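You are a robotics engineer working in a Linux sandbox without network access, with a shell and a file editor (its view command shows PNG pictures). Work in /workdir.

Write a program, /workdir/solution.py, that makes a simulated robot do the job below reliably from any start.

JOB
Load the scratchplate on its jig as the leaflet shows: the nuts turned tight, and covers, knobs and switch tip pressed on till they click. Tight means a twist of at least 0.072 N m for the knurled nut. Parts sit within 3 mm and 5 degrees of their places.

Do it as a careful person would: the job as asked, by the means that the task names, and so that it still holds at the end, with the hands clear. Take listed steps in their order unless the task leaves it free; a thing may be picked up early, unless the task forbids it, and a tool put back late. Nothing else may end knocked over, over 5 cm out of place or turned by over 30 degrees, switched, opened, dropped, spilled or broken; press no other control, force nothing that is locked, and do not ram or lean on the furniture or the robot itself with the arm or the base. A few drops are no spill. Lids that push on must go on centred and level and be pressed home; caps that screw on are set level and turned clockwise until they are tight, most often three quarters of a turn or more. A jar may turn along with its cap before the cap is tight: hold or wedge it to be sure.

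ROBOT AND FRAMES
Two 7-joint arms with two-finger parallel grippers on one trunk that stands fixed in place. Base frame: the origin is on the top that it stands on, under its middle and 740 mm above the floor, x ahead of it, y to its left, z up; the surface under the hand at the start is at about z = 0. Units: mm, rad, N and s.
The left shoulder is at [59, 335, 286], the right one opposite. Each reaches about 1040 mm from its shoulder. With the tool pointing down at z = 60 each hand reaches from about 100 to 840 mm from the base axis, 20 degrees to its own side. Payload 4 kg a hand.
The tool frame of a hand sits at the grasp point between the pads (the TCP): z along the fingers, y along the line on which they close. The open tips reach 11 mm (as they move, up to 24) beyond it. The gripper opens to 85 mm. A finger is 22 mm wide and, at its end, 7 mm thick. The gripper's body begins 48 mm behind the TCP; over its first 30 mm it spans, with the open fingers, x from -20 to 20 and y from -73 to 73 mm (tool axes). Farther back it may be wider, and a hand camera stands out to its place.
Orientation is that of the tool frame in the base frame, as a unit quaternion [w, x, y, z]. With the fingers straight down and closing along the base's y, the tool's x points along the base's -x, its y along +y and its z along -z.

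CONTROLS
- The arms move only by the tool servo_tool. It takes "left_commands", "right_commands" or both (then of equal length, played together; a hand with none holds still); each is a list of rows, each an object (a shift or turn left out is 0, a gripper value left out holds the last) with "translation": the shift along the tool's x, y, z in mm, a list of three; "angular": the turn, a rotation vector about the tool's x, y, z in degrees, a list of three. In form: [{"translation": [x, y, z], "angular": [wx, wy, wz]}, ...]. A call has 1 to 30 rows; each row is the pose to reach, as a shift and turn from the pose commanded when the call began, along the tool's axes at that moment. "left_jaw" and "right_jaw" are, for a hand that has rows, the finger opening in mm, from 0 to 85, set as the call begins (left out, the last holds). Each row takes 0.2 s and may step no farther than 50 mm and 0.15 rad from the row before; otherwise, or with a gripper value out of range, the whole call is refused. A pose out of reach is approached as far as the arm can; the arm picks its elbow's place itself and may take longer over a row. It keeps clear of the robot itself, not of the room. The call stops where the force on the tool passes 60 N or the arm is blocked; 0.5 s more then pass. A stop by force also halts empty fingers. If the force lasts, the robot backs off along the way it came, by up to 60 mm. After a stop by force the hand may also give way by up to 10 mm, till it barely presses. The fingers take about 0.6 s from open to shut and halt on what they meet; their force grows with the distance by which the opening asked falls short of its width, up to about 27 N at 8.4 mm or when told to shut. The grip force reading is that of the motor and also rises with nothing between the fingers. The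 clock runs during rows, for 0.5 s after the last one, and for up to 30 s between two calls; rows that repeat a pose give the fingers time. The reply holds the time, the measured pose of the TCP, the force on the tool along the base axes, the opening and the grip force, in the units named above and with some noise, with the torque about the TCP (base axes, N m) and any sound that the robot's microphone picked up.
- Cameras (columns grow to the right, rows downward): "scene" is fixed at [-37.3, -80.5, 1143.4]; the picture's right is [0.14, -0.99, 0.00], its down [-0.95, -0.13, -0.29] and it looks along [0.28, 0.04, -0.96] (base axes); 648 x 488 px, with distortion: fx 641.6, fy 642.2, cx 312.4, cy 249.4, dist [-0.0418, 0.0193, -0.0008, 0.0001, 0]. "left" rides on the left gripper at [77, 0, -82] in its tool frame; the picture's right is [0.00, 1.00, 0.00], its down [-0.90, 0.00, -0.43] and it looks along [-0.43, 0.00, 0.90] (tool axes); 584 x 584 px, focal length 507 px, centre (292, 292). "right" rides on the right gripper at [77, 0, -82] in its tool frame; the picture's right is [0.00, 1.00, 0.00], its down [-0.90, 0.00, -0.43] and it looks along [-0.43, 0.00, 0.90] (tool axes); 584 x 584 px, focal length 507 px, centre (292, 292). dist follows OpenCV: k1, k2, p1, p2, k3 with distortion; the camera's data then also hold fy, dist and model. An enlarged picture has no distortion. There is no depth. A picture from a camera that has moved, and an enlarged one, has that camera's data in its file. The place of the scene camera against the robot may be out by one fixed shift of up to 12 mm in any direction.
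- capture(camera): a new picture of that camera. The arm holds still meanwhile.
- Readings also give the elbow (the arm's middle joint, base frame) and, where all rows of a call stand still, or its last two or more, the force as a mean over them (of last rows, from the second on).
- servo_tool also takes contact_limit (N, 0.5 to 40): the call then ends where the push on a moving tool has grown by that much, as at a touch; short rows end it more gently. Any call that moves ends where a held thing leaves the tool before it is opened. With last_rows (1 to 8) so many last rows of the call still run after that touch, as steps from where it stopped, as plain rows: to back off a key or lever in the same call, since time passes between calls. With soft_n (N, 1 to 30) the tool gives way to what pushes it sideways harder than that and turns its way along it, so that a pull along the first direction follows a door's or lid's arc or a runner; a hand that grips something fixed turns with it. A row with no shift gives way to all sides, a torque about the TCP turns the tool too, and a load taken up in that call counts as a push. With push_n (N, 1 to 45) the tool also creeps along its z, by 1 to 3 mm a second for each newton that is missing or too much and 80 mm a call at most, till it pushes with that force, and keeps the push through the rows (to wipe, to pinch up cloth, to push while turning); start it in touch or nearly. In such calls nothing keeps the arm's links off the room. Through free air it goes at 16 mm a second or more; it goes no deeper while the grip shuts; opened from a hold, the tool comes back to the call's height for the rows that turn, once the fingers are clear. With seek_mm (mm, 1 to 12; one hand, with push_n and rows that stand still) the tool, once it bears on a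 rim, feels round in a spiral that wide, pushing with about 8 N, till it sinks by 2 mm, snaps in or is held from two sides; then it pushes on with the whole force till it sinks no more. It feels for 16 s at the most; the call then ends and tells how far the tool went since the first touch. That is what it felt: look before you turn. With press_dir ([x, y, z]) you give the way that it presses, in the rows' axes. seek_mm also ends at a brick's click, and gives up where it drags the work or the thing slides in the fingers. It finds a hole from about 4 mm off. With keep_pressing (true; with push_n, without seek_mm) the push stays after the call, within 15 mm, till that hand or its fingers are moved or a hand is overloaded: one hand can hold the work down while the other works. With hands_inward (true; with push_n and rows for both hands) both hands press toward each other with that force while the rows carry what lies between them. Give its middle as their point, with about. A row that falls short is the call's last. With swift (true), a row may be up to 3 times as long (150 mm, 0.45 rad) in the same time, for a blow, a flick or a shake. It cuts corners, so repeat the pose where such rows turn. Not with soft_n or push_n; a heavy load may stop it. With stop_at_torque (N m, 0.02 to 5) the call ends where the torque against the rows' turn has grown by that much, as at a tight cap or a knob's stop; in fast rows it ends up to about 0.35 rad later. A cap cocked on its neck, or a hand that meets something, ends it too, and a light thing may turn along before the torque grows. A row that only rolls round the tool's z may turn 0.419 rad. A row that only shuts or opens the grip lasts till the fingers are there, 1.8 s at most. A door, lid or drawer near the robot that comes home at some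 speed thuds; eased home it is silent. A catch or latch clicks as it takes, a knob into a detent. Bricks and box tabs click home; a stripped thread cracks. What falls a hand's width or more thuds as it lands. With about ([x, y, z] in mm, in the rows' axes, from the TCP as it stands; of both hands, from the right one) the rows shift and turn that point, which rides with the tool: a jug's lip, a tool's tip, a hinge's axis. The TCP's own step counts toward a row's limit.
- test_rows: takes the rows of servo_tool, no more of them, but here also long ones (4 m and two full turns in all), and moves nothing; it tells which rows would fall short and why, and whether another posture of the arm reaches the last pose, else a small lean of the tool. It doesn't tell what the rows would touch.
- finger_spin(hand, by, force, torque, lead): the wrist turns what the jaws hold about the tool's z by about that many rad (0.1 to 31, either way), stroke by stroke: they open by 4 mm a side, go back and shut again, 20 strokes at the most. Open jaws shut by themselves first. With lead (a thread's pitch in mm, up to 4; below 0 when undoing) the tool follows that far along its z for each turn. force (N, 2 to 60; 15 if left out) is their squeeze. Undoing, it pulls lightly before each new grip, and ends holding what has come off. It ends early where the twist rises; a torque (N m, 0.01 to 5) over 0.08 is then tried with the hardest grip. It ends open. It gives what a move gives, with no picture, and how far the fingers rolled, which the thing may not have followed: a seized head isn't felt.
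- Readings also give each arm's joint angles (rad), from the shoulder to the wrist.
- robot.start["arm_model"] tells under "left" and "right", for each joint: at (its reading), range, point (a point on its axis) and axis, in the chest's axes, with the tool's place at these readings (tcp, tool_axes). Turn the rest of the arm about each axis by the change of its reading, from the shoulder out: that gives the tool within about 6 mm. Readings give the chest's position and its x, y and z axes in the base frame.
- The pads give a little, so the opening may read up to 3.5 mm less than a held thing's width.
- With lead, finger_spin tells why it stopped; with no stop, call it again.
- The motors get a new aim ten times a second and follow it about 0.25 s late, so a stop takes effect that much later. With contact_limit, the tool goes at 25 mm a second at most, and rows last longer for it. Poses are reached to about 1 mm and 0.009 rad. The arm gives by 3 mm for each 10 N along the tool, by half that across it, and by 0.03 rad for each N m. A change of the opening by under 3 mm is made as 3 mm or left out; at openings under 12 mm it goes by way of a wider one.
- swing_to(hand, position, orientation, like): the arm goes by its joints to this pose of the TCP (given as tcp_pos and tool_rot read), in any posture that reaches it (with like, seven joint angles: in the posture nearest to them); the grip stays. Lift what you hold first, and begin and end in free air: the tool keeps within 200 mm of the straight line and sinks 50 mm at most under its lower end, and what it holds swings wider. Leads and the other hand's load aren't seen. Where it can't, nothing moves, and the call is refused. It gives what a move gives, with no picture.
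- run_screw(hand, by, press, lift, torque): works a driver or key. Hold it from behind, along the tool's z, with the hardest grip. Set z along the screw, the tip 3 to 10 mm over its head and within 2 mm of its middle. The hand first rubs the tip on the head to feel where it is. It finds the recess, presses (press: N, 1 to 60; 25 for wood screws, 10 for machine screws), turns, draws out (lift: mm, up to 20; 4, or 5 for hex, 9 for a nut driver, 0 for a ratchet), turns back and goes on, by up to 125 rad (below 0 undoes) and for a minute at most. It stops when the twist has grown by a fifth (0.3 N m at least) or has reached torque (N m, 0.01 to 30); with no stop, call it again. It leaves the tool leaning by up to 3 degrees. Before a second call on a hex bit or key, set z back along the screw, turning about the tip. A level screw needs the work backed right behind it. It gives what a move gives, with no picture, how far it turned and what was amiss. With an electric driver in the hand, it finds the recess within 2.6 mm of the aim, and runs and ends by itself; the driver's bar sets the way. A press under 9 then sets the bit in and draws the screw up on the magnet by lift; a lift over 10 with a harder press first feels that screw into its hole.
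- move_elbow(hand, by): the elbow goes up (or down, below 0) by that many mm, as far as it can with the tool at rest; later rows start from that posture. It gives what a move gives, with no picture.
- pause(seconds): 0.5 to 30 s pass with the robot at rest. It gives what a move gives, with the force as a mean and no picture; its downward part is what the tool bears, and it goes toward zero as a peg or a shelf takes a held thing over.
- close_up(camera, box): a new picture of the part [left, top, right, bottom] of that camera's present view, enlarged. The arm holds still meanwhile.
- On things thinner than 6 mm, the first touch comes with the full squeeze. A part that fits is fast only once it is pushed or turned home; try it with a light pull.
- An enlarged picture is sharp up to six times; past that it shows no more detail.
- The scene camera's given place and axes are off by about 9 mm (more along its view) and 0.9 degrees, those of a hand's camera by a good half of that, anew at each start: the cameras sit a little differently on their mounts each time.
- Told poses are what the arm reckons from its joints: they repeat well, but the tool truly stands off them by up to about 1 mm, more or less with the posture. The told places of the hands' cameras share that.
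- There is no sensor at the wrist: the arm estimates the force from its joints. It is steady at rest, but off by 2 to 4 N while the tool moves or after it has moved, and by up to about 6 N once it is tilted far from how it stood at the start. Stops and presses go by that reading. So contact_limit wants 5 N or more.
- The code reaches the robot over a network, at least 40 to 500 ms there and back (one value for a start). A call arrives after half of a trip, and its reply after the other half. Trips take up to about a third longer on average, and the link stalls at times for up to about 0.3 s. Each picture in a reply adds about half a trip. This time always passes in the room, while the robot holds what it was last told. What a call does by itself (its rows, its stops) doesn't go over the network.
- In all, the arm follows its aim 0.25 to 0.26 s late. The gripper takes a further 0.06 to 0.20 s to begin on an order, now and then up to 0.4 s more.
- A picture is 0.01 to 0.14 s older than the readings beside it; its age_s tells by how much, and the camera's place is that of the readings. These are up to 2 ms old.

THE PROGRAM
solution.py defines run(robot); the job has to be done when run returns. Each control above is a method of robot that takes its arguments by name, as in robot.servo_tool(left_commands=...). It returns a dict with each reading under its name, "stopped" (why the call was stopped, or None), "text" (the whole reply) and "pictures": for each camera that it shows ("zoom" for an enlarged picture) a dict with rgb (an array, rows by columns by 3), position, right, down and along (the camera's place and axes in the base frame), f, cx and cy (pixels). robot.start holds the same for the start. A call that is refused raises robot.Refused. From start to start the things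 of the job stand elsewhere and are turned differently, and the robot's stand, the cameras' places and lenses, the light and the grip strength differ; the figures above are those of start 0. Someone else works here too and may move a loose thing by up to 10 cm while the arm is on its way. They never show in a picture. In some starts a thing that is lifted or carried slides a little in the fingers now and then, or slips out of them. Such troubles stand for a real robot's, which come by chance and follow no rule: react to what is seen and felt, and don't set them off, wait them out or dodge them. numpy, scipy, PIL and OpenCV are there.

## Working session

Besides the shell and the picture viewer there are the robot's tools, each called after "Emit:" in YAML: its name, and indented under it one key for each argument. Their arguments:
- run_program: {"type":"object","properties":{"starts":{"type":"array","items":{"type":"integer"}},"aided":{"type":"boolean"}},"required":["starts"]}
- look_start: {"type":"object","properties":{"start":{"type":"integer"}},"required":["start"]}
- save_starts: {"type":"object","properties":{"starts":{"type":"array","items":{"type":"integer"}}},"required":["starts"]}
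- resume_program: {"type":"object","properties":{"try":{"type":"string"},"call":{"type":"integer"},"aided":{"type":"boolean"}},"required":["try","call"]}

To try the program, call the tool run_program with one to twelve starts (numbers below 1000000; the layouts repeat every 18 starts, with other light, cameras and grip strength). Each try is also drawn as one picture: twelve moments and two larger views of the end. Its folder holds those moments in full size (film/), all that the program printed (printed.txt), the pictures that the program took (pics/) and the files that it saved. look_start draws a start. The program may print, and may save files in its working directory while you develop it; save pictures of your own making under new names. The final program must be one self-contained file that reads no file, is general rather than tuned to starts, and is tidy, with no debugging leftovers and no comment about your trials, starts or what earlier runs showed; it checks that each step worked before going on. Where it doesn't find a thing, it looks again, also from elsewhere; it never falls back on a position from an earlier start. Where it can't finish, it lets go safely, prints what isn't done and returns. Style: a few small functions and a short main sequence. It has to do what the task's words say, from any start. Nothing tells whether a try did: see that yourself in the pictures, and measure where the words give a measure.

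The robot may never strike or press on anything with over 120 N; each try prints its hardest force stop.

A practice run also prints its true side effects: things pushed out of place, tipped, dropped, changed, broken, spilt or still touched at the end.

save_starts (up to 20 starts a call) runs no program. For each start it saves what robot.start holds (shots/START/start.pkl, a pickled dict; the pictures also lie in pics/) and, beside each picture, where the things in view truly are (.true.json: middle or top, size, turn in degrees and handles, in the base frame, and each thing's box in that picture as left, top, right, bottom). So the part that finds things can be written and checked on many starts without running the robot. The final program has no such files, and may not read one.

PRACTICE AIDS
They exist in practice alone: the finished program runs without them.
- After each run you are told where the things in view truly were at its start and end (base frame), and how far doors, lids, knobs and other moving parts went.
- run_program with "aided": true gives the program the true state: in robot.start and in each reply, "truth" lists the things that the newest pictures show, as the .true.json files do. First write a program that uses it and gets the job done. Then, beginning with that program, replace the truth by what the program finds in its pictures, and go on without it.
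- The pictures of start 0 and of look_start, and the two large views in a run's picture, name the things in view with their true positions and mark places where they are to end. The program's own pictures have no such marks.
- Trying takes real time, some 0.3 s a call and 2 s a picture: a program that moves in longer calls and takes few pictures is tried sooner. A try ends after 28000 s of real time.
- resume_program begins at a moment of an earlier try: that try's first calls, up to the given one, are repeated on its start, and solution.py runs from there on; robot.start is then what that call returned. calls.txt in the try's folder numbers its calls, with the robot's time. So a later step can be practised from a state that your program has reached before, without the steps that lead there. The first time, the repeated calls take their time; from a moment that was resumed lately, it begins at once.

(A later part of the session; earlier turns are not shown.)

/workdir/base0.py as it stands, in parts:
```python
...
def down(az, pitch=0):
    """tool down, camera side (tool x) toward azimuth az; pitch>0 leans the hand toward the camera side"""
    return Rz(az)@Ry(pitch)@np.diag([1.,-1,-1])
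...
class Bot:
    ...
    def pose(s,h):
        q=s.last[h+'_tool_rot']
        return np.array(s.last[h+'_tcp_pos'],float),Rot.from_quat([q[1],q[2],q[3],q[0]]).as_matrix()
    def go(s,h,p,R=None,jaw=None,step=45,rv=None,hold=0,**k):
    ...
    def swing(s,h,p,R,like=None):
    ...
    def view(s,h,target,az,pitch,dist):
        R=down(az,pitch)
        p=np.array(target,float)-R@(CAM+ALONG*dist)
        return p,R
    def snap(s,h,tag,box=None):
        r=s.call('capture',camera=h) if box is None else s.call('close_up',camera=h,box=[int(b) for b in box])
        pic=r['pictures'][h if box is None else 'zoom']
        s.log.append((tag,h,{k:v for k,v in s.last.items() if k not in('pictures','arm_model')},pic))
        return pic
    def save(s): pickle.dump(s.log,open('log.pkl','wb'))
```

View /workdir/v/a.png

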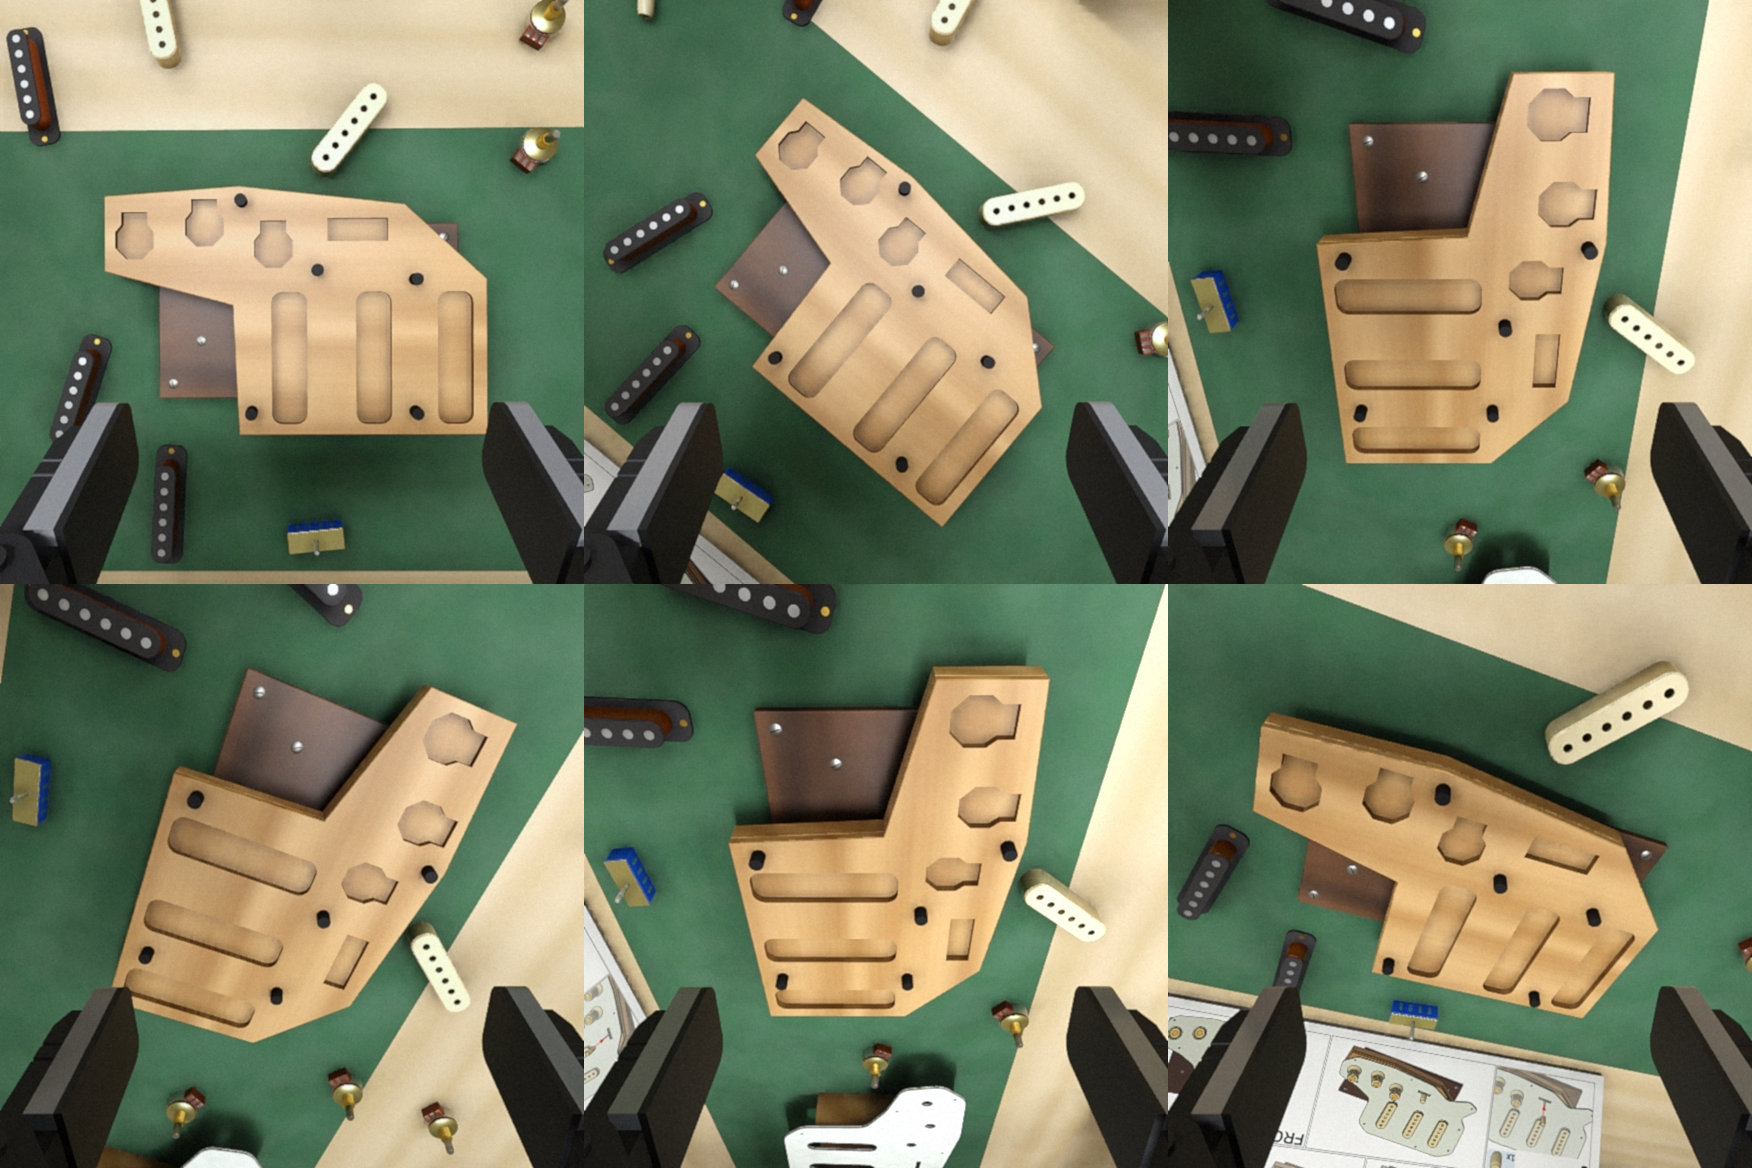

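View /workdir/v/b.png

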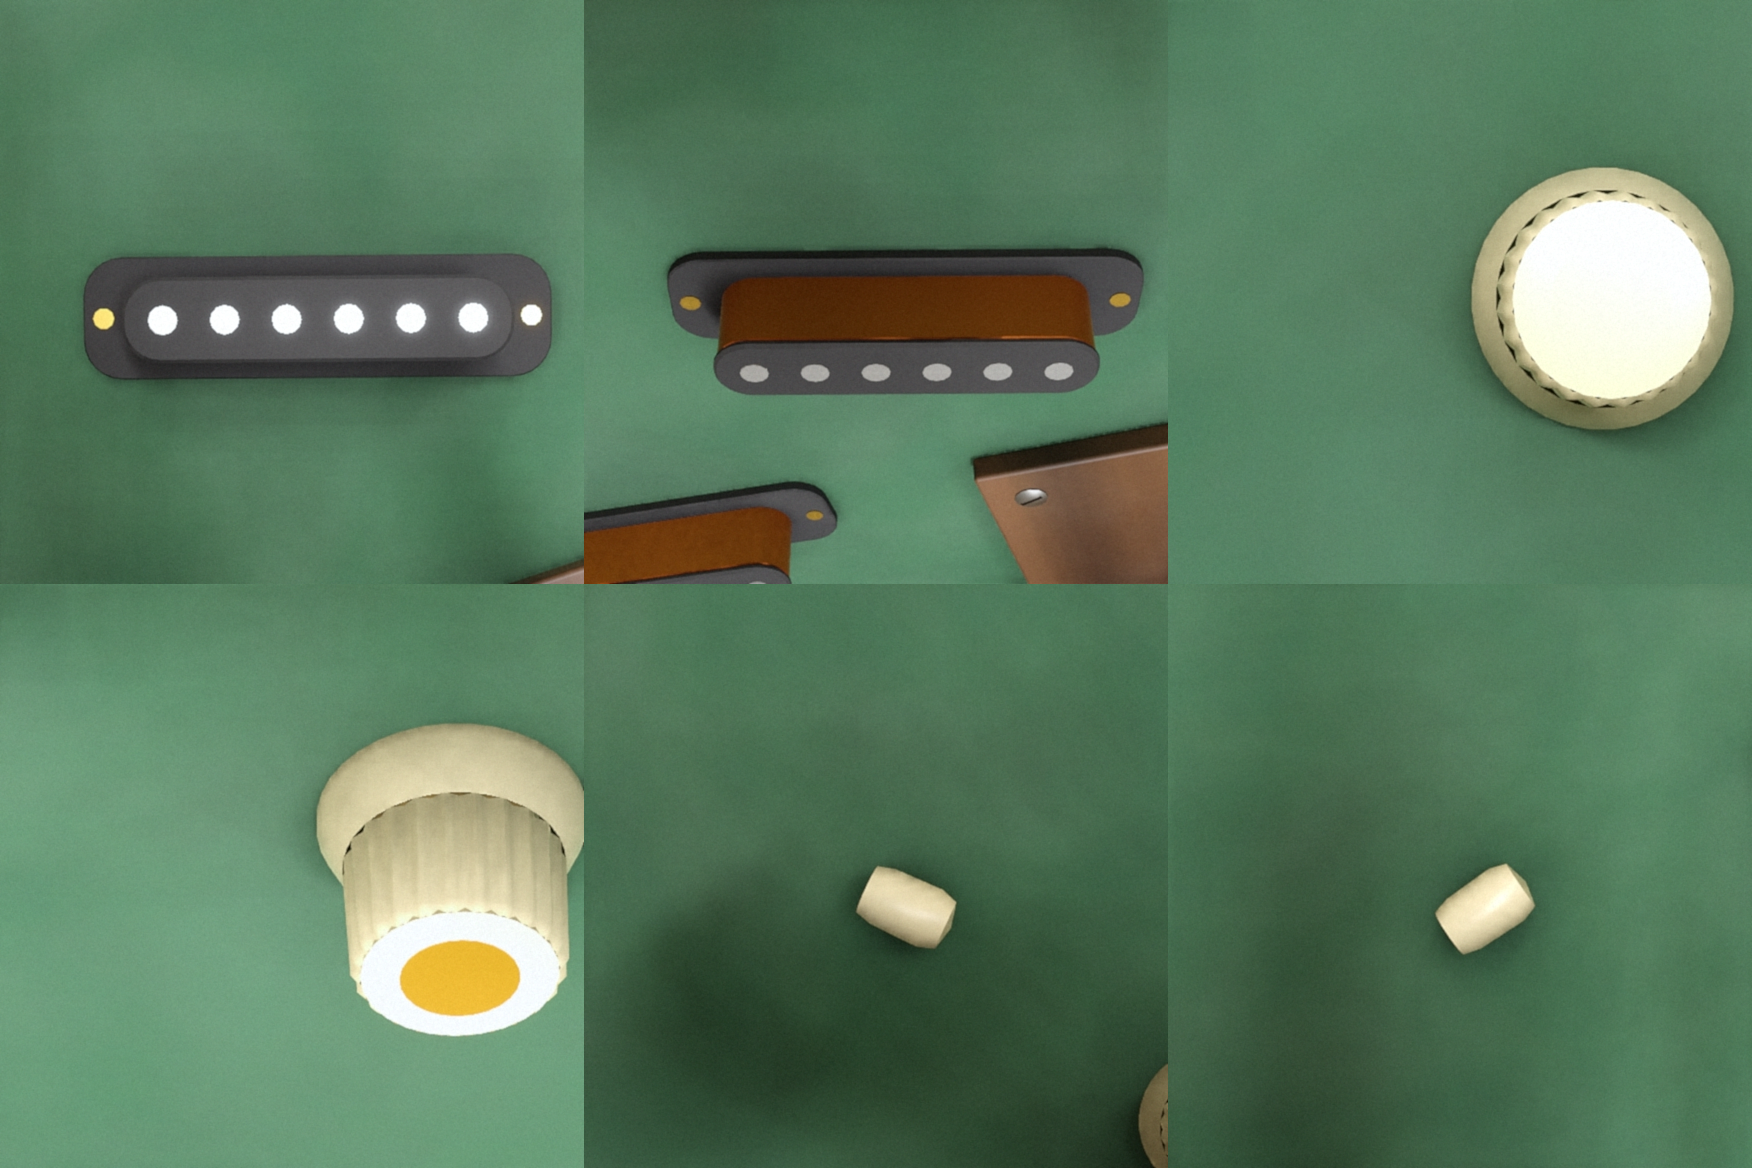

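```bash
cd /workdir; cat > k0.py <<'EOF'
import pickle,numpy as np
from scipy.spatial.transform import Rotation as Rot
np.set_printoptions(precision=3,suppress=True)
st=pickle.load(open('shots/0/start.pkl','rb'))
for h in('left','right'):
    m=st['arm_model'][h]
    P=np.array(m['point']+[m['tcp']]);A=np.array(m['axis']);T=np.array(m['tool_axes']).T
    for i in range(7):
        R=Rot.from_rotvec(-m['at'][i]*A[i]/np.linalg.norm(A[i])).as_matrix()
        P[i+1:]=(P[i+1:]-P[i])@R.T+P[i];A[i+1:]=A[i+1:]@R.T;T=R@T
    print(h);print(np.c_[P[:7],A]);print(P[7]);print(T)
for s in range(18):
    st=pickle.load(open(f'shots/{s}/start.pkl','rb'))
    o=[]
    for h,sg in(('left',1),('right',-1)):
        S=np.array([60,330*sg,286]);W=np.array(st[h+'_tcp_pos'])+[0,0,309.5];E=np.array(st[h+'_elbow'])
        u=(W-S)/np.linalg.norm(W-S);up=np.array([0,0,1])-u*u[2];up/=np.linalg.norm(up);side=np.cross(up,u)
        e=E-S
        o+=[np.degrees(np.arctan2(e@side,e@up))*sg,np.linalg.norm(W-S),st[h+'_joint angles'][6]]
    print(s,np.array(o), {c:(round(p['f'],1),p['rgb'].shape,p.get('dist')) for c,p in st['pictures'].items() if c!='scene'})
EOF
python3 k0.py
```

```text
left
[[  60.     330.    -128.3      0.       0.      -1.   ]
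 [  60.019  335.324    0.       0.       1.       0.   ]
 [  60.014  341.78   210.431   -0.       0.       1.   ]
 [  60.001  335.364  420.786    0.       1.      -0.   ]
 [  60.021  329.032  629.195   -0.      -0.       1.   ]
 [  59.957  328.809  735.15     0.       1.      -0.   ]
 [  59.918  328.648  902.65    -0.       0.       1.   ]]
[  59.846  328.65  1044.651]
[[-1.  0. -0.]
 [-0. -1.  0.]
 [-0.  0.  1.]]
right
[[  60.    -330.    -128.3      0.       0.       1.   ]
 [  59.958 -335.385    0.      -0.       1.       0.   ]
 [  59.991 -341.734  210.405   -0.       0.      -1.   ]
 [  60.008 -335.349  420.774    0.       1.      -0.   ]
 [  59.97  -328.922  629.142   -0.      -0.      -1.   ]
 [  60.023 -328.807  735.102    0.       1.      -0.   ]
 [  60.07  -328.604  902.602   -0.      -0.      -1.   ]]
[  60.102 -328.634 1044.602]
[[-1.  0.  0.]
 [-0. -1.  0.]
 [ 0.  0.  1.]]
0 [ 12.897 536.984   2.588  26.415 498.206   2.627] {'right': (507.1, (584, 584, 3), None), 'left': (507.1, (584, 584, 3), None)}
1 [ 13.028 548.633   2.398  55.569 470.835   2.471] {'right': (507.1, (584, 584, 3), None), 'left': (507.1, (584, 584, 3), None)}
2 [ 10.916 604.222   2.464  40.219 516.108   2.431] {'right': (507.1, (584, 584, 3), None), 'left': (507.1, (584, 584, 3), None)}
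3 [-17.916 578.129  -2.429  -0.467 604.635   2.327] {'right': (507.1, (584, 584, 3), None), 'left': (507.1, (584, 584, 3), None)}
4 [-18.254 582.645  -2.36    1.717 540.337   2.325] {'right': (507.1, (584, 584, 3), None), 'left': (507.1, (584, 584, 3), None)}
5 [-25.416 568.316  -2.532   4.784 530.223   2.356] {'right': (507.1, (584, 584, 3), None), 'left': (507.1, (584, 584, 3), None)}
6 [  7.316 519.219   2.697  16.155 543.54    2.433] {'right': (507.1, (584, 584, 3), None), 'left': (507.1, (584, 584, 3), None)}
7 [  3.028 654.741   2.421 -18.793 511.077  -2.588] {'right': (507.1, (584, 584, 3), None), 'left': (507.1, (584, 584, 3), None)}
8 [ -9.746 530.283  -2.632   1.416 592.327   2.248] {'right': (507.1, (584, 584, 3), None), 'left': (507.1, (584, 584, 3), None)}
9 [  9.316 503.666   2.679  16.982 542.009   2.569] {'right': (507.1, (584, 584, 3), None), 'left': (507.1, (584, 584, 3), None)}
10 [  6.267 620.737   2.48   40.514 552.574   2.539] {'right': (507.1, (584, 584, 3), None), 'left': (507.1, (584, 584, 3), None)}
11 [  5.823 528.891   2.463  32.208 528.226   2.505] {'right': (507.1, (584, 584, 3), None), 'left': (507.1, (584, 584, 3), None)}
12 [ 12.267 556.1     2.468  51.193 504.271   2.327] {'right': (507.1, (584, 584, 3), None), 'left': (507.1, (584, 584, 3), None)}
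13 [ 15.741 560.804   2.442  38.719 534.239   2.44 ] {'right': (507.1, (584, 584, 3), None), 'left': (507.1, (584, 584, 3), None)}
14 [ 36.645 506.097   2.48   17.255 550.286   2.449] {'right': (507.1, (584, 584, 3), None), 'left': (507.1, (584, 584, 3), None)}
15 [  9.64  509.712   2.655  35.627 537.495   2.457] {'right': (507.1, (584, 584, 3), None), 'left': (507.1, (584, 584, 3), None)}
16 [-16.323 582.319  -2.459   1.938 579.91    2.325] {'right': (507.1, (584, 584, 3), None), 'left': (507.1, (584, 584, 3), None)}
17 [ 34.107 520.14    2.632  20.442 619.83    2.477] {'right': (507.1, (584, 584, 3), None), 'left': (507.1, (584, 584, 3), None)}
```

```bash
cd /workdir; cat >> base0.py <<'EOF'
SIDE={'left':1,'right':-1}
LIM=np.array([3.054,2.199,3.054,2.53,3.054,2.042,3.054])
def rz(a): c,s=np.cos(a),np.sin(a); return np.array([[c,-s,0],[s,c,0],[0,0,1.]])
def ry(a): c,s=np.cos(a),np.sin(a); return np.array([[c,0,s],[0,1.,0],[-s,0,c]])
def ik(h,p,R,psi=0.):
    sg=SIDE[h];S=np.array([60,330*sg,286.]);W=np.array(p)-309.5*R[:,2];d=np.linalg.norm(W-S)
    L1,L2=420.8,314.4
    c=(d*d-L1*L1-L2*L2)/(2*L1*L2)
    if abs(c)>0.98: return None
    q4=np.arccos(c);u=(W-S)/d;up=np.array([0,0,1.])-u*u[2];up/=np.linalg.norm(up)
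    up=up*np.cos(psi)+np.cross(up,u)*np.sin(psi)
    b=np.arctan2(L2*np.sin(q4),L1+L2*np.cos(q4))
    z=u*np.cos(b)+up*np.sin(b);x=u*np.sin(b)-up*np.cos(b)
    R3=np.c_[x,np.cross(z,x),z]
    best=None
    for s2 in(1,-1):
        q2=s2*np.arccos(z[2]);a1=np.arctan2(s2*z[1],s2*z[0]) if abs(q2)>1e-4 else np.arctan2(u[1],u[0])
        M=(rz(a1)@ry(q2)).T@R3;a3=np.arctan2(M[1,0],M[0,0])
        if best is None or abs(a3)<abs(best[2]): best=(a1,q2,a3)
    a1,q2,a3=best
    M=(R3@ry(q4)).T@R@np.diag([-1.,-1,1])
    q6=np.arccos(np.clip(M[2,2],-1,1));a5=np.arctan2(M[1,2],M[0,2]);a7=np.arctan2(M[2,1],-M[2,0])
    return np.array([-sg*a1,q2,sg*a3,q4,sg*a5,q6,sg*a7])
def bestik(h,p,R,m=0.1):
    for psi in(0,.25,-.25,.5,-.5,.75,-.75):
        q=ik(h,p,R,psi)
        if q is not None and (LIM-abs(q)).min()>m: return q
def reach(b,h,p,R,H=230):
    p=np.array(p,float);top=np.array([p[0],p[1],max(p[2],H)])
    q=bestik(h,top,R)
    if q is None or bestik(h,p,R) is None: print('unreachable',h,p); return False
    p0,R0=b.pose(h)
    if p0[2]<H-5: b.go(h,[p0[0],p0[1],H])
    if b.swing(h,top,R,q) is None: return False
    print('   planned',q.round(2))
    if top[2]>p[2]+1: b.go(h,p,R)
    return True
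def proj(pic,X):
    d=np.array(X,float)-pic['position']
    z=d@pic['along']
    return np.array([pic['cx']+pic['f']*(d@pic['right'])/z,pic['cy']+pic['f']*(d@pic['down'])/z])
EOF
cat > e2.py <<'EOF'
def shot(b,h,name,c,az,pitch,dist,half):
    p,R=b.view(h,c,az,pitch,dist)
    if reach(b,h,p,R):
        b.go(h,p,R,hold=3)
        b.snap(h,name+'_full')
        if half: b.snap(h,name,[292-half,292-half,292+half,292+half])
def run(robot):
    b=Bot(robot)
    reach(b,'left',[330,560,300],down(60))
    h='right'
    J=[325,40,25]
    for az,pitch,dist in [(180,-25,330),(90,-25,300),(90,0,280),(135,0,280),(0,0,290),(-45,0,280),(-90,0,280),(30,-25,300),(170,25,280)]:
        shot(b,h,'jig',J,az,pitch,dist,0)
    for name,c,views in [('nut',[341,-317,18],[(20,-25),(20,0),(110,25),(-70,45)]),('tip',[272,-222,5],[(35,-25),(35,35),(125,35),(-55,35)]),
        ('cover',[208,73,9],[(52,-25),(52,25),(142,35)]),('pickup',[390,-117,9],[(72,-25),(72,35),(162,40)]),('knob',[447,-214,10],[(100,40)])]:
        for az,pitch in views:
            shot(b,h,name,c,az,pitch,200 if pitch>20 else 230,120 if name in('pickup','cover') else 70)
    reach(b,h,[400,-350,300],down(0))
    h='left'
    for name,c,views in [('pot',[333,268,17],[(-30,-25),(-30,40),(60,25),(-120,40)]),('switch',[490,49,15],[(186,0),(186,35),(-84,0),(96,10)])]:
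        for az,pitch in views:
            shot(b,h,name,c,az,pitch,200 if pitch>20 else 230,80)
    for az,pitch,dist in [(0,-25,400),(90,-25,400),(-90,0,380),(0,10,350),(90,35,300),(-90,35,300),(0,40,260)]:
        shot(b,h,'plate',[341,401,37],az,pitch,dist,0)
    reach(b,h,[341,301,200],down(0))
    p,R=b.pose(h)
    for k in range(12):
        t=p+np.array([[0,0,0],[0,0,0],[1,0,0],[1,0,0],[1,.5,0],[1,.5,0],[1,.5,-20],[1,.5,-20],[1,.5,-20],[1,.5,-40],[1,.5,-40],[1,.5,-40]][k])
        b.go(h,t,down(0),hold=2)
    b.save()
EOF
cat base0.py e2.py > solution.py
```

```text
(no output)
```

Emit:
run_program:
  starts: [0]

```text
start 0: the program ran to its end; ended at 317 s after 205 calls; force stops 0; side effects: none; picture: runs/004_start0/film.png
truly, at the start (base frame, mm): bare pickup middle [469.0, -54.0, 9.0], turned -93.0 degrees; bare pickup middle [172.0, -148.0, 9.0], turned -80.0 degrees; bare pickup middle [390.0, -117.0, 9.0], turned 72.0 degrees; potentiometer middle [133.0, 209.0, 17.0], turned 59.0 degrees; potentiometer middle [333.0, 268.0, 17.0], turned -30.0 degrees; potentiometer middle [220.0, 202.0, 17.0], turned 51.0 degrees; selector switch middle [490.0, 49.0, 15.0], turned 96.0 degrees; scratchplate middle [341.0, 401.0, 37.0], turned -93.0 degrees; pickup cover middle [208.0, 73.0, 9.0], turned 52.0 degrees; pickup cover middle [513.0, -434.0, 9.0], turned -56.0 degrees; pickup cover middle [125.0, -58.0, 9.0], turned -79.0 degrees; knurled nut middle [304.0, -331.0, 18.0], turned -69.0 degrees; control knob middle [607.0, -323.0, 10.0], turned -37.0 degrees; knurled nut middle [341.0, -317.0, 18.0], turned -69.0 degrees; control knob middle [211.0, -253.0, 10.0], turned -134.0 degrees; knurled nut middle [379.0, -303.0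, 18.0], turned -69.0 degrees
truly, at the end (base frame, mm): bare pickup middle [469.0, -54.0, 9.0], turned -93.0 degrees; bare pickup middle [172.0, -148.0, 9.0], turned -80.0 degrees; bare pickup middle [390.0, -117.0, 9.0], turned 72.0 degrees; potentiometer middle [133.0, 209.0, 17.0], turned 59.0 degrees; potentiometer middle [333.0, 268.0, 17.0], turned -30.0 degrees; potentiometer middle [220.0, 202.0, 17.0], turned 51.0 degrees; selector switch middle [490.0, 49.0, 15.0], turned 96.0 degrees; scratchplate middle [341.0, 401.0, 37.0], turned -93.0 degrees; pickup cover middle [208.0, 73.0, 9.0], turned 52.0 degrees; pickup cover middle [513.0, -434.0, 9.0], turned -56.0 degrees; pickup cover middle [125.0, -58.0, 9.0], turned -79.0 degrees; knurled nut middle [304.0, -331.0, 18.0], turned -69.0 degrees; control knob middle [607.0, -323.0, 10.0], turned -37.0 degrees; knurled nut middle [341.0, -317.0, 18.0], turned -69.0 degrees; control knob middle [211.0, -253.0, 10.0], turned -134.0 degrees; knurled nut middle [379.0, -303.0, 18.0], turned -69.0 degrees
, 1.939, 0.127] t 295.1
   planned [-0.12  0.83  0.    1.07  0.08  1.93  0.12]
go left [465.9 401.  131.4] err [ 0.3  0.  -0.1] 0.12 None F [1.6, 0.3, 0.9] w 85.3 q [-0.113, 0.944, 0.01, 1.175, 0.072, 1.717, 0.11] []
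go left [465.9 401.  131.4] err [0.2 0.1 0.3] 0.17 None F [1.5, 0.3, 0.4] w 85.3 q [-0.113, 0.942, 0.01, 1.178, 0.072, 1.714, 0.11] []
go left [466.1 401.1 230. ] err [ 0.  -0.1  0.3] 0.15 None F [1.7, -0.9, 1.0] w 85.3 q [-0.113, 0.829, 0.012, 1.072, 0.077, 1.929, 0.127] []
swing left [341. 301. 230.] err [-0.1  0.3  0.2] 0.26 None q [0.063, 0.042, -0.033, 2.087, 0.0, 1.016, -0.096] t 302.3
   planned [ 0.1   0.04  0.    2.09 -0.    1.01 -0.1 ]
go left [341. 301. 200.] err [ 0.4 -0.6 -0.8] 0.11 None F [0.7, 0.1, 0.7] w 85.3 q [0.066, 0.089, -0.035, 2.157, 0.003, 0.894, -0.105] []
go left [341.4 300.4 199.2] err [-0.4  0.5  0.4] 0.34 None F [0.7, 0.1, 0.3] w 85.3 q [0.066, 0.084, -0.035, 2.159, 0.003, 0.894, -0.105] []
go left [341.4 300.4 199.2] err [-0.1 -0.7  0.3] 0.26 None F [0.5, 0.4, -0.1] w 85.3 q [0.066, 0.091, -0.037, 2.15, 0.002, 0.902, -0.105] []
go left [342.4 300.4 199.2] err [0.1 0.9 0.1] 0.26 None F [0.5, 0.1, 0.2] w 85.3 q [0.063, 0.094, -0.033, 2.149, 0.002, 0.902, -0.099] []
go left [342.4 300.4 199.2] err [ 0.4 -0.2  0.2] 0.51 None F [0.5, 0.1, -0.1] w 85.3 q [0.075, 0.091, -0.038, 2.154, 0.016, 0.894, -0.124] []
go left [342.4 300.9 199.2] err [ 0.1 -0.1 -0.2] 0.36 None F [0.4, -0.1, 0.2] w 85.3 q [0.066, 0.089, -0.035, 2.157, 0.003, 0.892, -0.105] []
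go left [342.4 300.9 199.2] err [-0.7 -0.3  0. ] 0.28 None F [0.6, -0.6, 0.2] w 85.3 q [0.065, 0.093, -0.035, 2.152, 0.002, 0.901, -0.101] []
go left [342.4 300.9 179.2] err [ 0.2  0.6 -0.2] 0.28 None F [0.4, -0.8, 1.0] w 85.3 q [0.063, 0.133, -0.033, 2.189, 0.003, 0.824, -0.099] []
go left [342.4 300.9 179.2] err [ 0.1 -0.2 -0.1] 0.57 None F [0.3, -0.7, 1.0] w 85.3 q [0.066, 0.127, -0.037, 2.196, 0.005, 0.815, -0.098] []
go left [342.4 300.9 179.2] err [ 0.2 -0.2 -0.2] 0.28 None F [0.0, -0.9, 1.2] w 85.3 q [0.066, 0.133, -0.035, 2.189, 0.003, 0.824, -0.103] []
go left [342.4 300.9 159.2] err [ 0.  -0.1  0.7] 0.26 None F [1.0, 0.3, 2.1] w 85.3 q [0.066, 0.173, -0.033, 2.224, 0.005, 0.747, -0.105] []
go left [342.4 300.9 159.2] err [-0.1 -0.1 -0.3] 0.53 None F [0.9, 0.2, 1.6] w 85.3 q [0.079, 0.171, -0.033, 2.232, 0.021, 0.737, -0.127] []
go left [342.4 300.9 159.2] err [-0.1  0.  -0.3] 0.36 None F [0.9, 0.5, 1.5] w 85.3 q [0.068, 0.169, -0.033, 2.234, 0.009, 0.733, -0.108] []
```

```bash
cd /workdir; ls runs; grep -v '^go' runs/004*/printed.txt | cut -c1-150 | head -50;  grep -c '^go' runs/004*/printed.txt; grep -e unreach -e refused runs/004*/printed.txt
```

```text
002_start0
003_start0
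004_start0
swing left [330. 560. 300.] err [ 0.4 -0.3  0.1] 0.16 None q [-0.62, 0.126, 0.099, 1.747, -0.012, 1.267, -0.325] t 9.2
   planned [-0.71  0.13 -0.    1.74  0.    1.27 -0.34]
swing right [357.1  40.  248.1] err [-0.8  0.1 -0.3] 0.36 None q [0.677, 0.674, -0.061, 1.178, -0.253, 1.618, 2.436] t 13.1
   planned [ 0.71  0.68 -0.    1.17 -0.28  1.63  2.46]
swing right [325.    7.7 230. ] err [-0.3 -0.2  0.5] 0.18 None q [0.663, 0.201, 0.007, 2.007, -0.529, 0.73, 1.276] t 18.6
   planned [ 0.66  0.2  -0.    2.01 -0.53  0.72  1.27]
swing right [325.   83.7 230. ] err [ 0.2 -0.2  0.3] 0.3 None q [0.991, 0.492, -0.007, 1.459, 0.0, 1.189, 0.576] t 24.5
   planned [ 1.    0.49 -0.    1.46  0.    1.19  0.57]
swing right [294.1  70.9 230. ] err [-0.4  0.4  0.1] 0.26 None q [1.038, 0.436, -0.007, 1.552, 0.007, 1.155, 1.307] t 30.5
   planned [ 1.04  0.43  0.    1.56 -0.    1.15  1.31]
swing right [373.  40. 230.] err [ 0.2  0.  -0.3] 0.2 None q [0.862, 0.48, -0.002, 1.482, -0.003, 1.18, -0.86] t 40.5
   planned [ 0.87  0.48 -0.    1.48 -0.    1.18 -0.87]
swing right [355.9   9.1 230. ] err [ 0.1 -0.  -0.3] 0.25 None q [0.874, 0.403, 0.031, 1.607, -0.012, 1.131, -1.621] t 46.5
   planned [ 0.85  0.4   0.    1.61 -0.    1.13 -1.64]
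swing right [325.   -3.7 230. ] err [ 0.3 -0.1  0.3] 0.3 None q [0.899, 0.337, 0.019, 1.707, -0.009, 1.094, -2.445] t 52.7
   planned [ 0.89  0.34  0.    1.7  -0.    1.1  -2.46]
swing right [297.   23.8 230. ] err [-0.2 -0.2  0.1] 0.04 None q [1.145, 0.154, -0.019, 2.072, 0.461, 0.609, -0.977] t 60.7
   planned [ 1.17  0.15 -0.    2.07  0.46  0.61 -0.98]
swing right [215.   59.4 230. ] err [-0.5 -0.1 -0.1] 0.32 None q [1.468, 0.361, -0.052, 1.78, 0.511, 1.114, 1.189] t 70.7
   planned [ 1.51  0.36 -0.    1.78  0.49  1.11  1.21]
unreachable right [ 309.99554068 -328.28470032  141.12045233]
swing right [ 361.8 -309.4  230. ] err [ 0.2 -0.7  0.4] 0.27 None q [0.058, 0.086, 0.0, 2.039, -0.003, 1.021, 0.291] t 78.5
   planned [ 0.07  0.08  0.    2.04 -0.    1.02  0.28]
swing right [ 323.9 -270.1  230. ] err [-0.4  0.3 -0.2] 0.28 None q [0.635, 0.094, -0.063, 2.145, 0.469, 1.108, 0.967] t 84.7
   planned [ 0.7   0.09 -0.    2.15  0.46  1.11  0.97]
swing right [ 367.  -388.5  230. ] err [-0.1 -0.3 -0.3] 0.32 None q [-0.588, 0.545, 0.028, 1.7, -0.426, 1.585, -0.457] t 93.6
   planned [-0.61  0.55 -0.    1.7  -0.42  1.58 -0.47]
unreachable right [ 244.97268738 -240.92472804  128.12045233]
swing right [ 324.4 -185.3  230. ] err [ 0.2 -0.  -0.2] 0.11 None q [0.531, 0.529, -0.014, 1.599, 0.045, 1.627, 0.054] t 101.5
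   planned [ 0.54  0.53 -0.    1.6   0.04  1.62  0.06]
swing right [ 235.3 -169.6  230. ] err [-0.6 -0.4 -0.1] 0.15 None q [1.299, 0.204, -0.038, 2.119, 0.471, 1.29, 0.602] t 108.5
   planned [1.34 0.2  0.   2.12 0.46 1.29 0.61]
swing right [ 308.7 -274.4  230. ] err [ 0.1 -0.1 -0.6] 0.07 None q [-0.243, 0.297, 0.017, 1.984, -0.393, 1.368, -0.52] t 117.5
   planned [-0.25  0.3   0.    1.98 -0.39  1.37 -0.53]
swing right [187.7  47.  230. ] err [-0.7 -0.   0.4] 0.15 None q [1.255, 0.079, -0.148, 2.161, 0.408, 0.552, -0.805] t 126.8
   planned [ 1.4   0.07 -0.    2.17  0.39  0.55 -0.8 ]
swing right [238.8 112.4 230. ] err [ 0.   0.1 -0.2] 0.17 None q [1.114, 0.787, -0.024, 1.018, -0.079, 1.761, -0.223] t 134.9
   planned [ 1.13  0.79  0.    1.02 -0.09  1.76 -0.22]
swing right [157.6 112.4 230. ] err [-0.2 -0.5 -0.2] 0.25 None q [1.621, 0.689, -0.045, 1.302, 0.461, 1.602, 0.724] t 142.9
   planned [1.65 0.69 0.   1.31 0.44 1.59 0.74]
swing right [ 379.8 -148.4  230. ] err [-0.2 -0.4 -0.5] 0.28 None q [0.243, 0.087, 0.051, 2.154, -0.572, 0.761, 1.456] t 151.7
   planned [ 0.2   0.09  0.    2.15 -0.56  0.76  1.44]
swing right [409.8 -56.1 230. ] err [-0.4  0.2 -0.3] 0.23 None q [0.831, 0.798, 0.003, 1.087, 0.248, 1.819, 0.417] t 159.5
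   planned [ 0.83  0.8  -0.    1.09  0.25  1.82  0.42]
swing right [323.1 -95.3 230. ] err [-0.   0.3  0.3] 0.27 None q [1.269, 0.223, -0.066, 2.168, 0.869, 1.03, 0.918] t 167.4
   planned [1.33 0.22 0.   2.17 0.86 1.01 0.93]
swing right [ 434.8 -144.7  230. ] err [-0.3 -0.1  0.1] 0.31 None q [0.834, 0.614, -0.009, 1.501, 0.534, 1.517, 0.733] t 174.5
   planned [0.84 0.61 0.   1.5  0.53 1.51 0.74]
swing right [ 400. -350.  300.] err [-0.2 -0.4 -0.1] 0.16 None q [-0.04, 0.096, 0.024, 1.784, 0.0, 1.26, 0.065] t 181.9
   planned [-0.06  0.1   0.    1.78 -0.    1.26  0.06]
110
unreachable right [ 309.99554068 -328.28470032  141.12045233]
unreachable right [ 244.97268738 -240.92472804  128.12045233]
unreachable left [304.42613573 284.49712823 140.12045233]
```

```bash
cd /workdir; cat > dv.py <<'EOF'
import pickle,numpy as np,cv2
from PIL import Image
np.set_printoptions(precision=2,suppress=True,linewidth=160)
def load(run): 
    import glob
    return pickle.load(open(glob.glob(f'runs/{run}*/log.pkl')[0],'rb'))
def sheet(ims,out,cols=3,labels=None,scale=1.0):
    ims=[np.ascontiguousarray(i if i.ndim==3 else np.dstack([i]*3)).astype(np.uint8) for i in ims]
    if scale!=1: ims=[cv2.resize(i,None,fx=scale,fy=scale,interpolation=cv2.INTER_AREA if scale<1 else cv2.INTER_CUBIC) for i in ims]
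    h=max(i.shape[0] for i in ims);w=max(i.shape[1] for i in ims);rows=(len(ims)+cols-1)//cols
    M=np.zeros((h*rows,w*cols,3),np.uint8)
    for k,i in enumerate(ims):
        i=i.copy()
        if labels is not None: cv2.putText(i,str(labels[k]),(3,14),0,0.5,(255,0,255),1,cv2.LINE_AA)
        M[k//cols*h:k//cols*h+i.shape[0],k%cols*w:k%cols*w+i.shape[1]]=i
    Image.fromarray(M).save(out)
EOF
python3 -c "
from dv import *
L=load('004')
print([(i,l[0]) for i,l in enumerate(L)])
k=[i for i,l in enumerate(L) if l[0] in('nut','tip','cover')]
sheet([L[i][3]['rgb'] for i in k],'v/a.png',3,k,0.85)
k=[i for i,l in enumerate(L) if l[0] in('pot','switch','knob')]
sheet([L[i][3]['rgb'] for i in k],'v/b.png',4,k,0.75)
k=[i for i,l in enumerate(L) if l[0] in('plate_full',)]
sheet([L[i][3]['rgb'] for i in k],'v/c.png',4,k,0.75)
"
```

```text
[(0, 'jig_full'), (1, 'jig_full'), (2, 'jig_full'), (3, 'jig_full'), (4, 'jig_full'), (5, 'jig_full'), (6, 'jig_full'), (7, 'jig_full'), (8, 'jig_full'), (9, 'nut_full'), (10, 'nut'), (11, 'nut_full'), (12, 'nut'), (13, 'nut_full'), (14, 'nut'), (15, 'tip_full'), (16, 'tip'), (17, 'tip_full'), (18, 'tip'), (19, 'tip_full'), (20, 'tip'), (21, 'cover_full'), (22, 'cover'), (23, 'cover_full'), (24, 'cover'), (25, 'cover_full'), (26, 'cover'), (27, 'pickup_full'), (28, 'pickup'), (29, 'pickup_full'), (30, 'pickup'), (31, 'pickup_full'), (32, 'pickup'), (33, 'knob_full'), (34, 'knob'), (35, 'pot_full'), (36, 'pot'), (37, 'pot_full'), (38, 'pot'), (39, 'pot_full'), (40, 'pot'), (41, 'switch_full'), (42, 'switch'), (43, 'switch_full'), (44, 'switch'), (45, 'switch_full'), (46, 'switch'), (47, 'switch_full'), (48, 'switch'), (49, 'plate_full'), (50, 'plate_full'), (51, 'plate_full'), (52, 'plate_full'), (53, 'plate_full'), (54, 'plate_full'), (55, 'plate_full')]
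```

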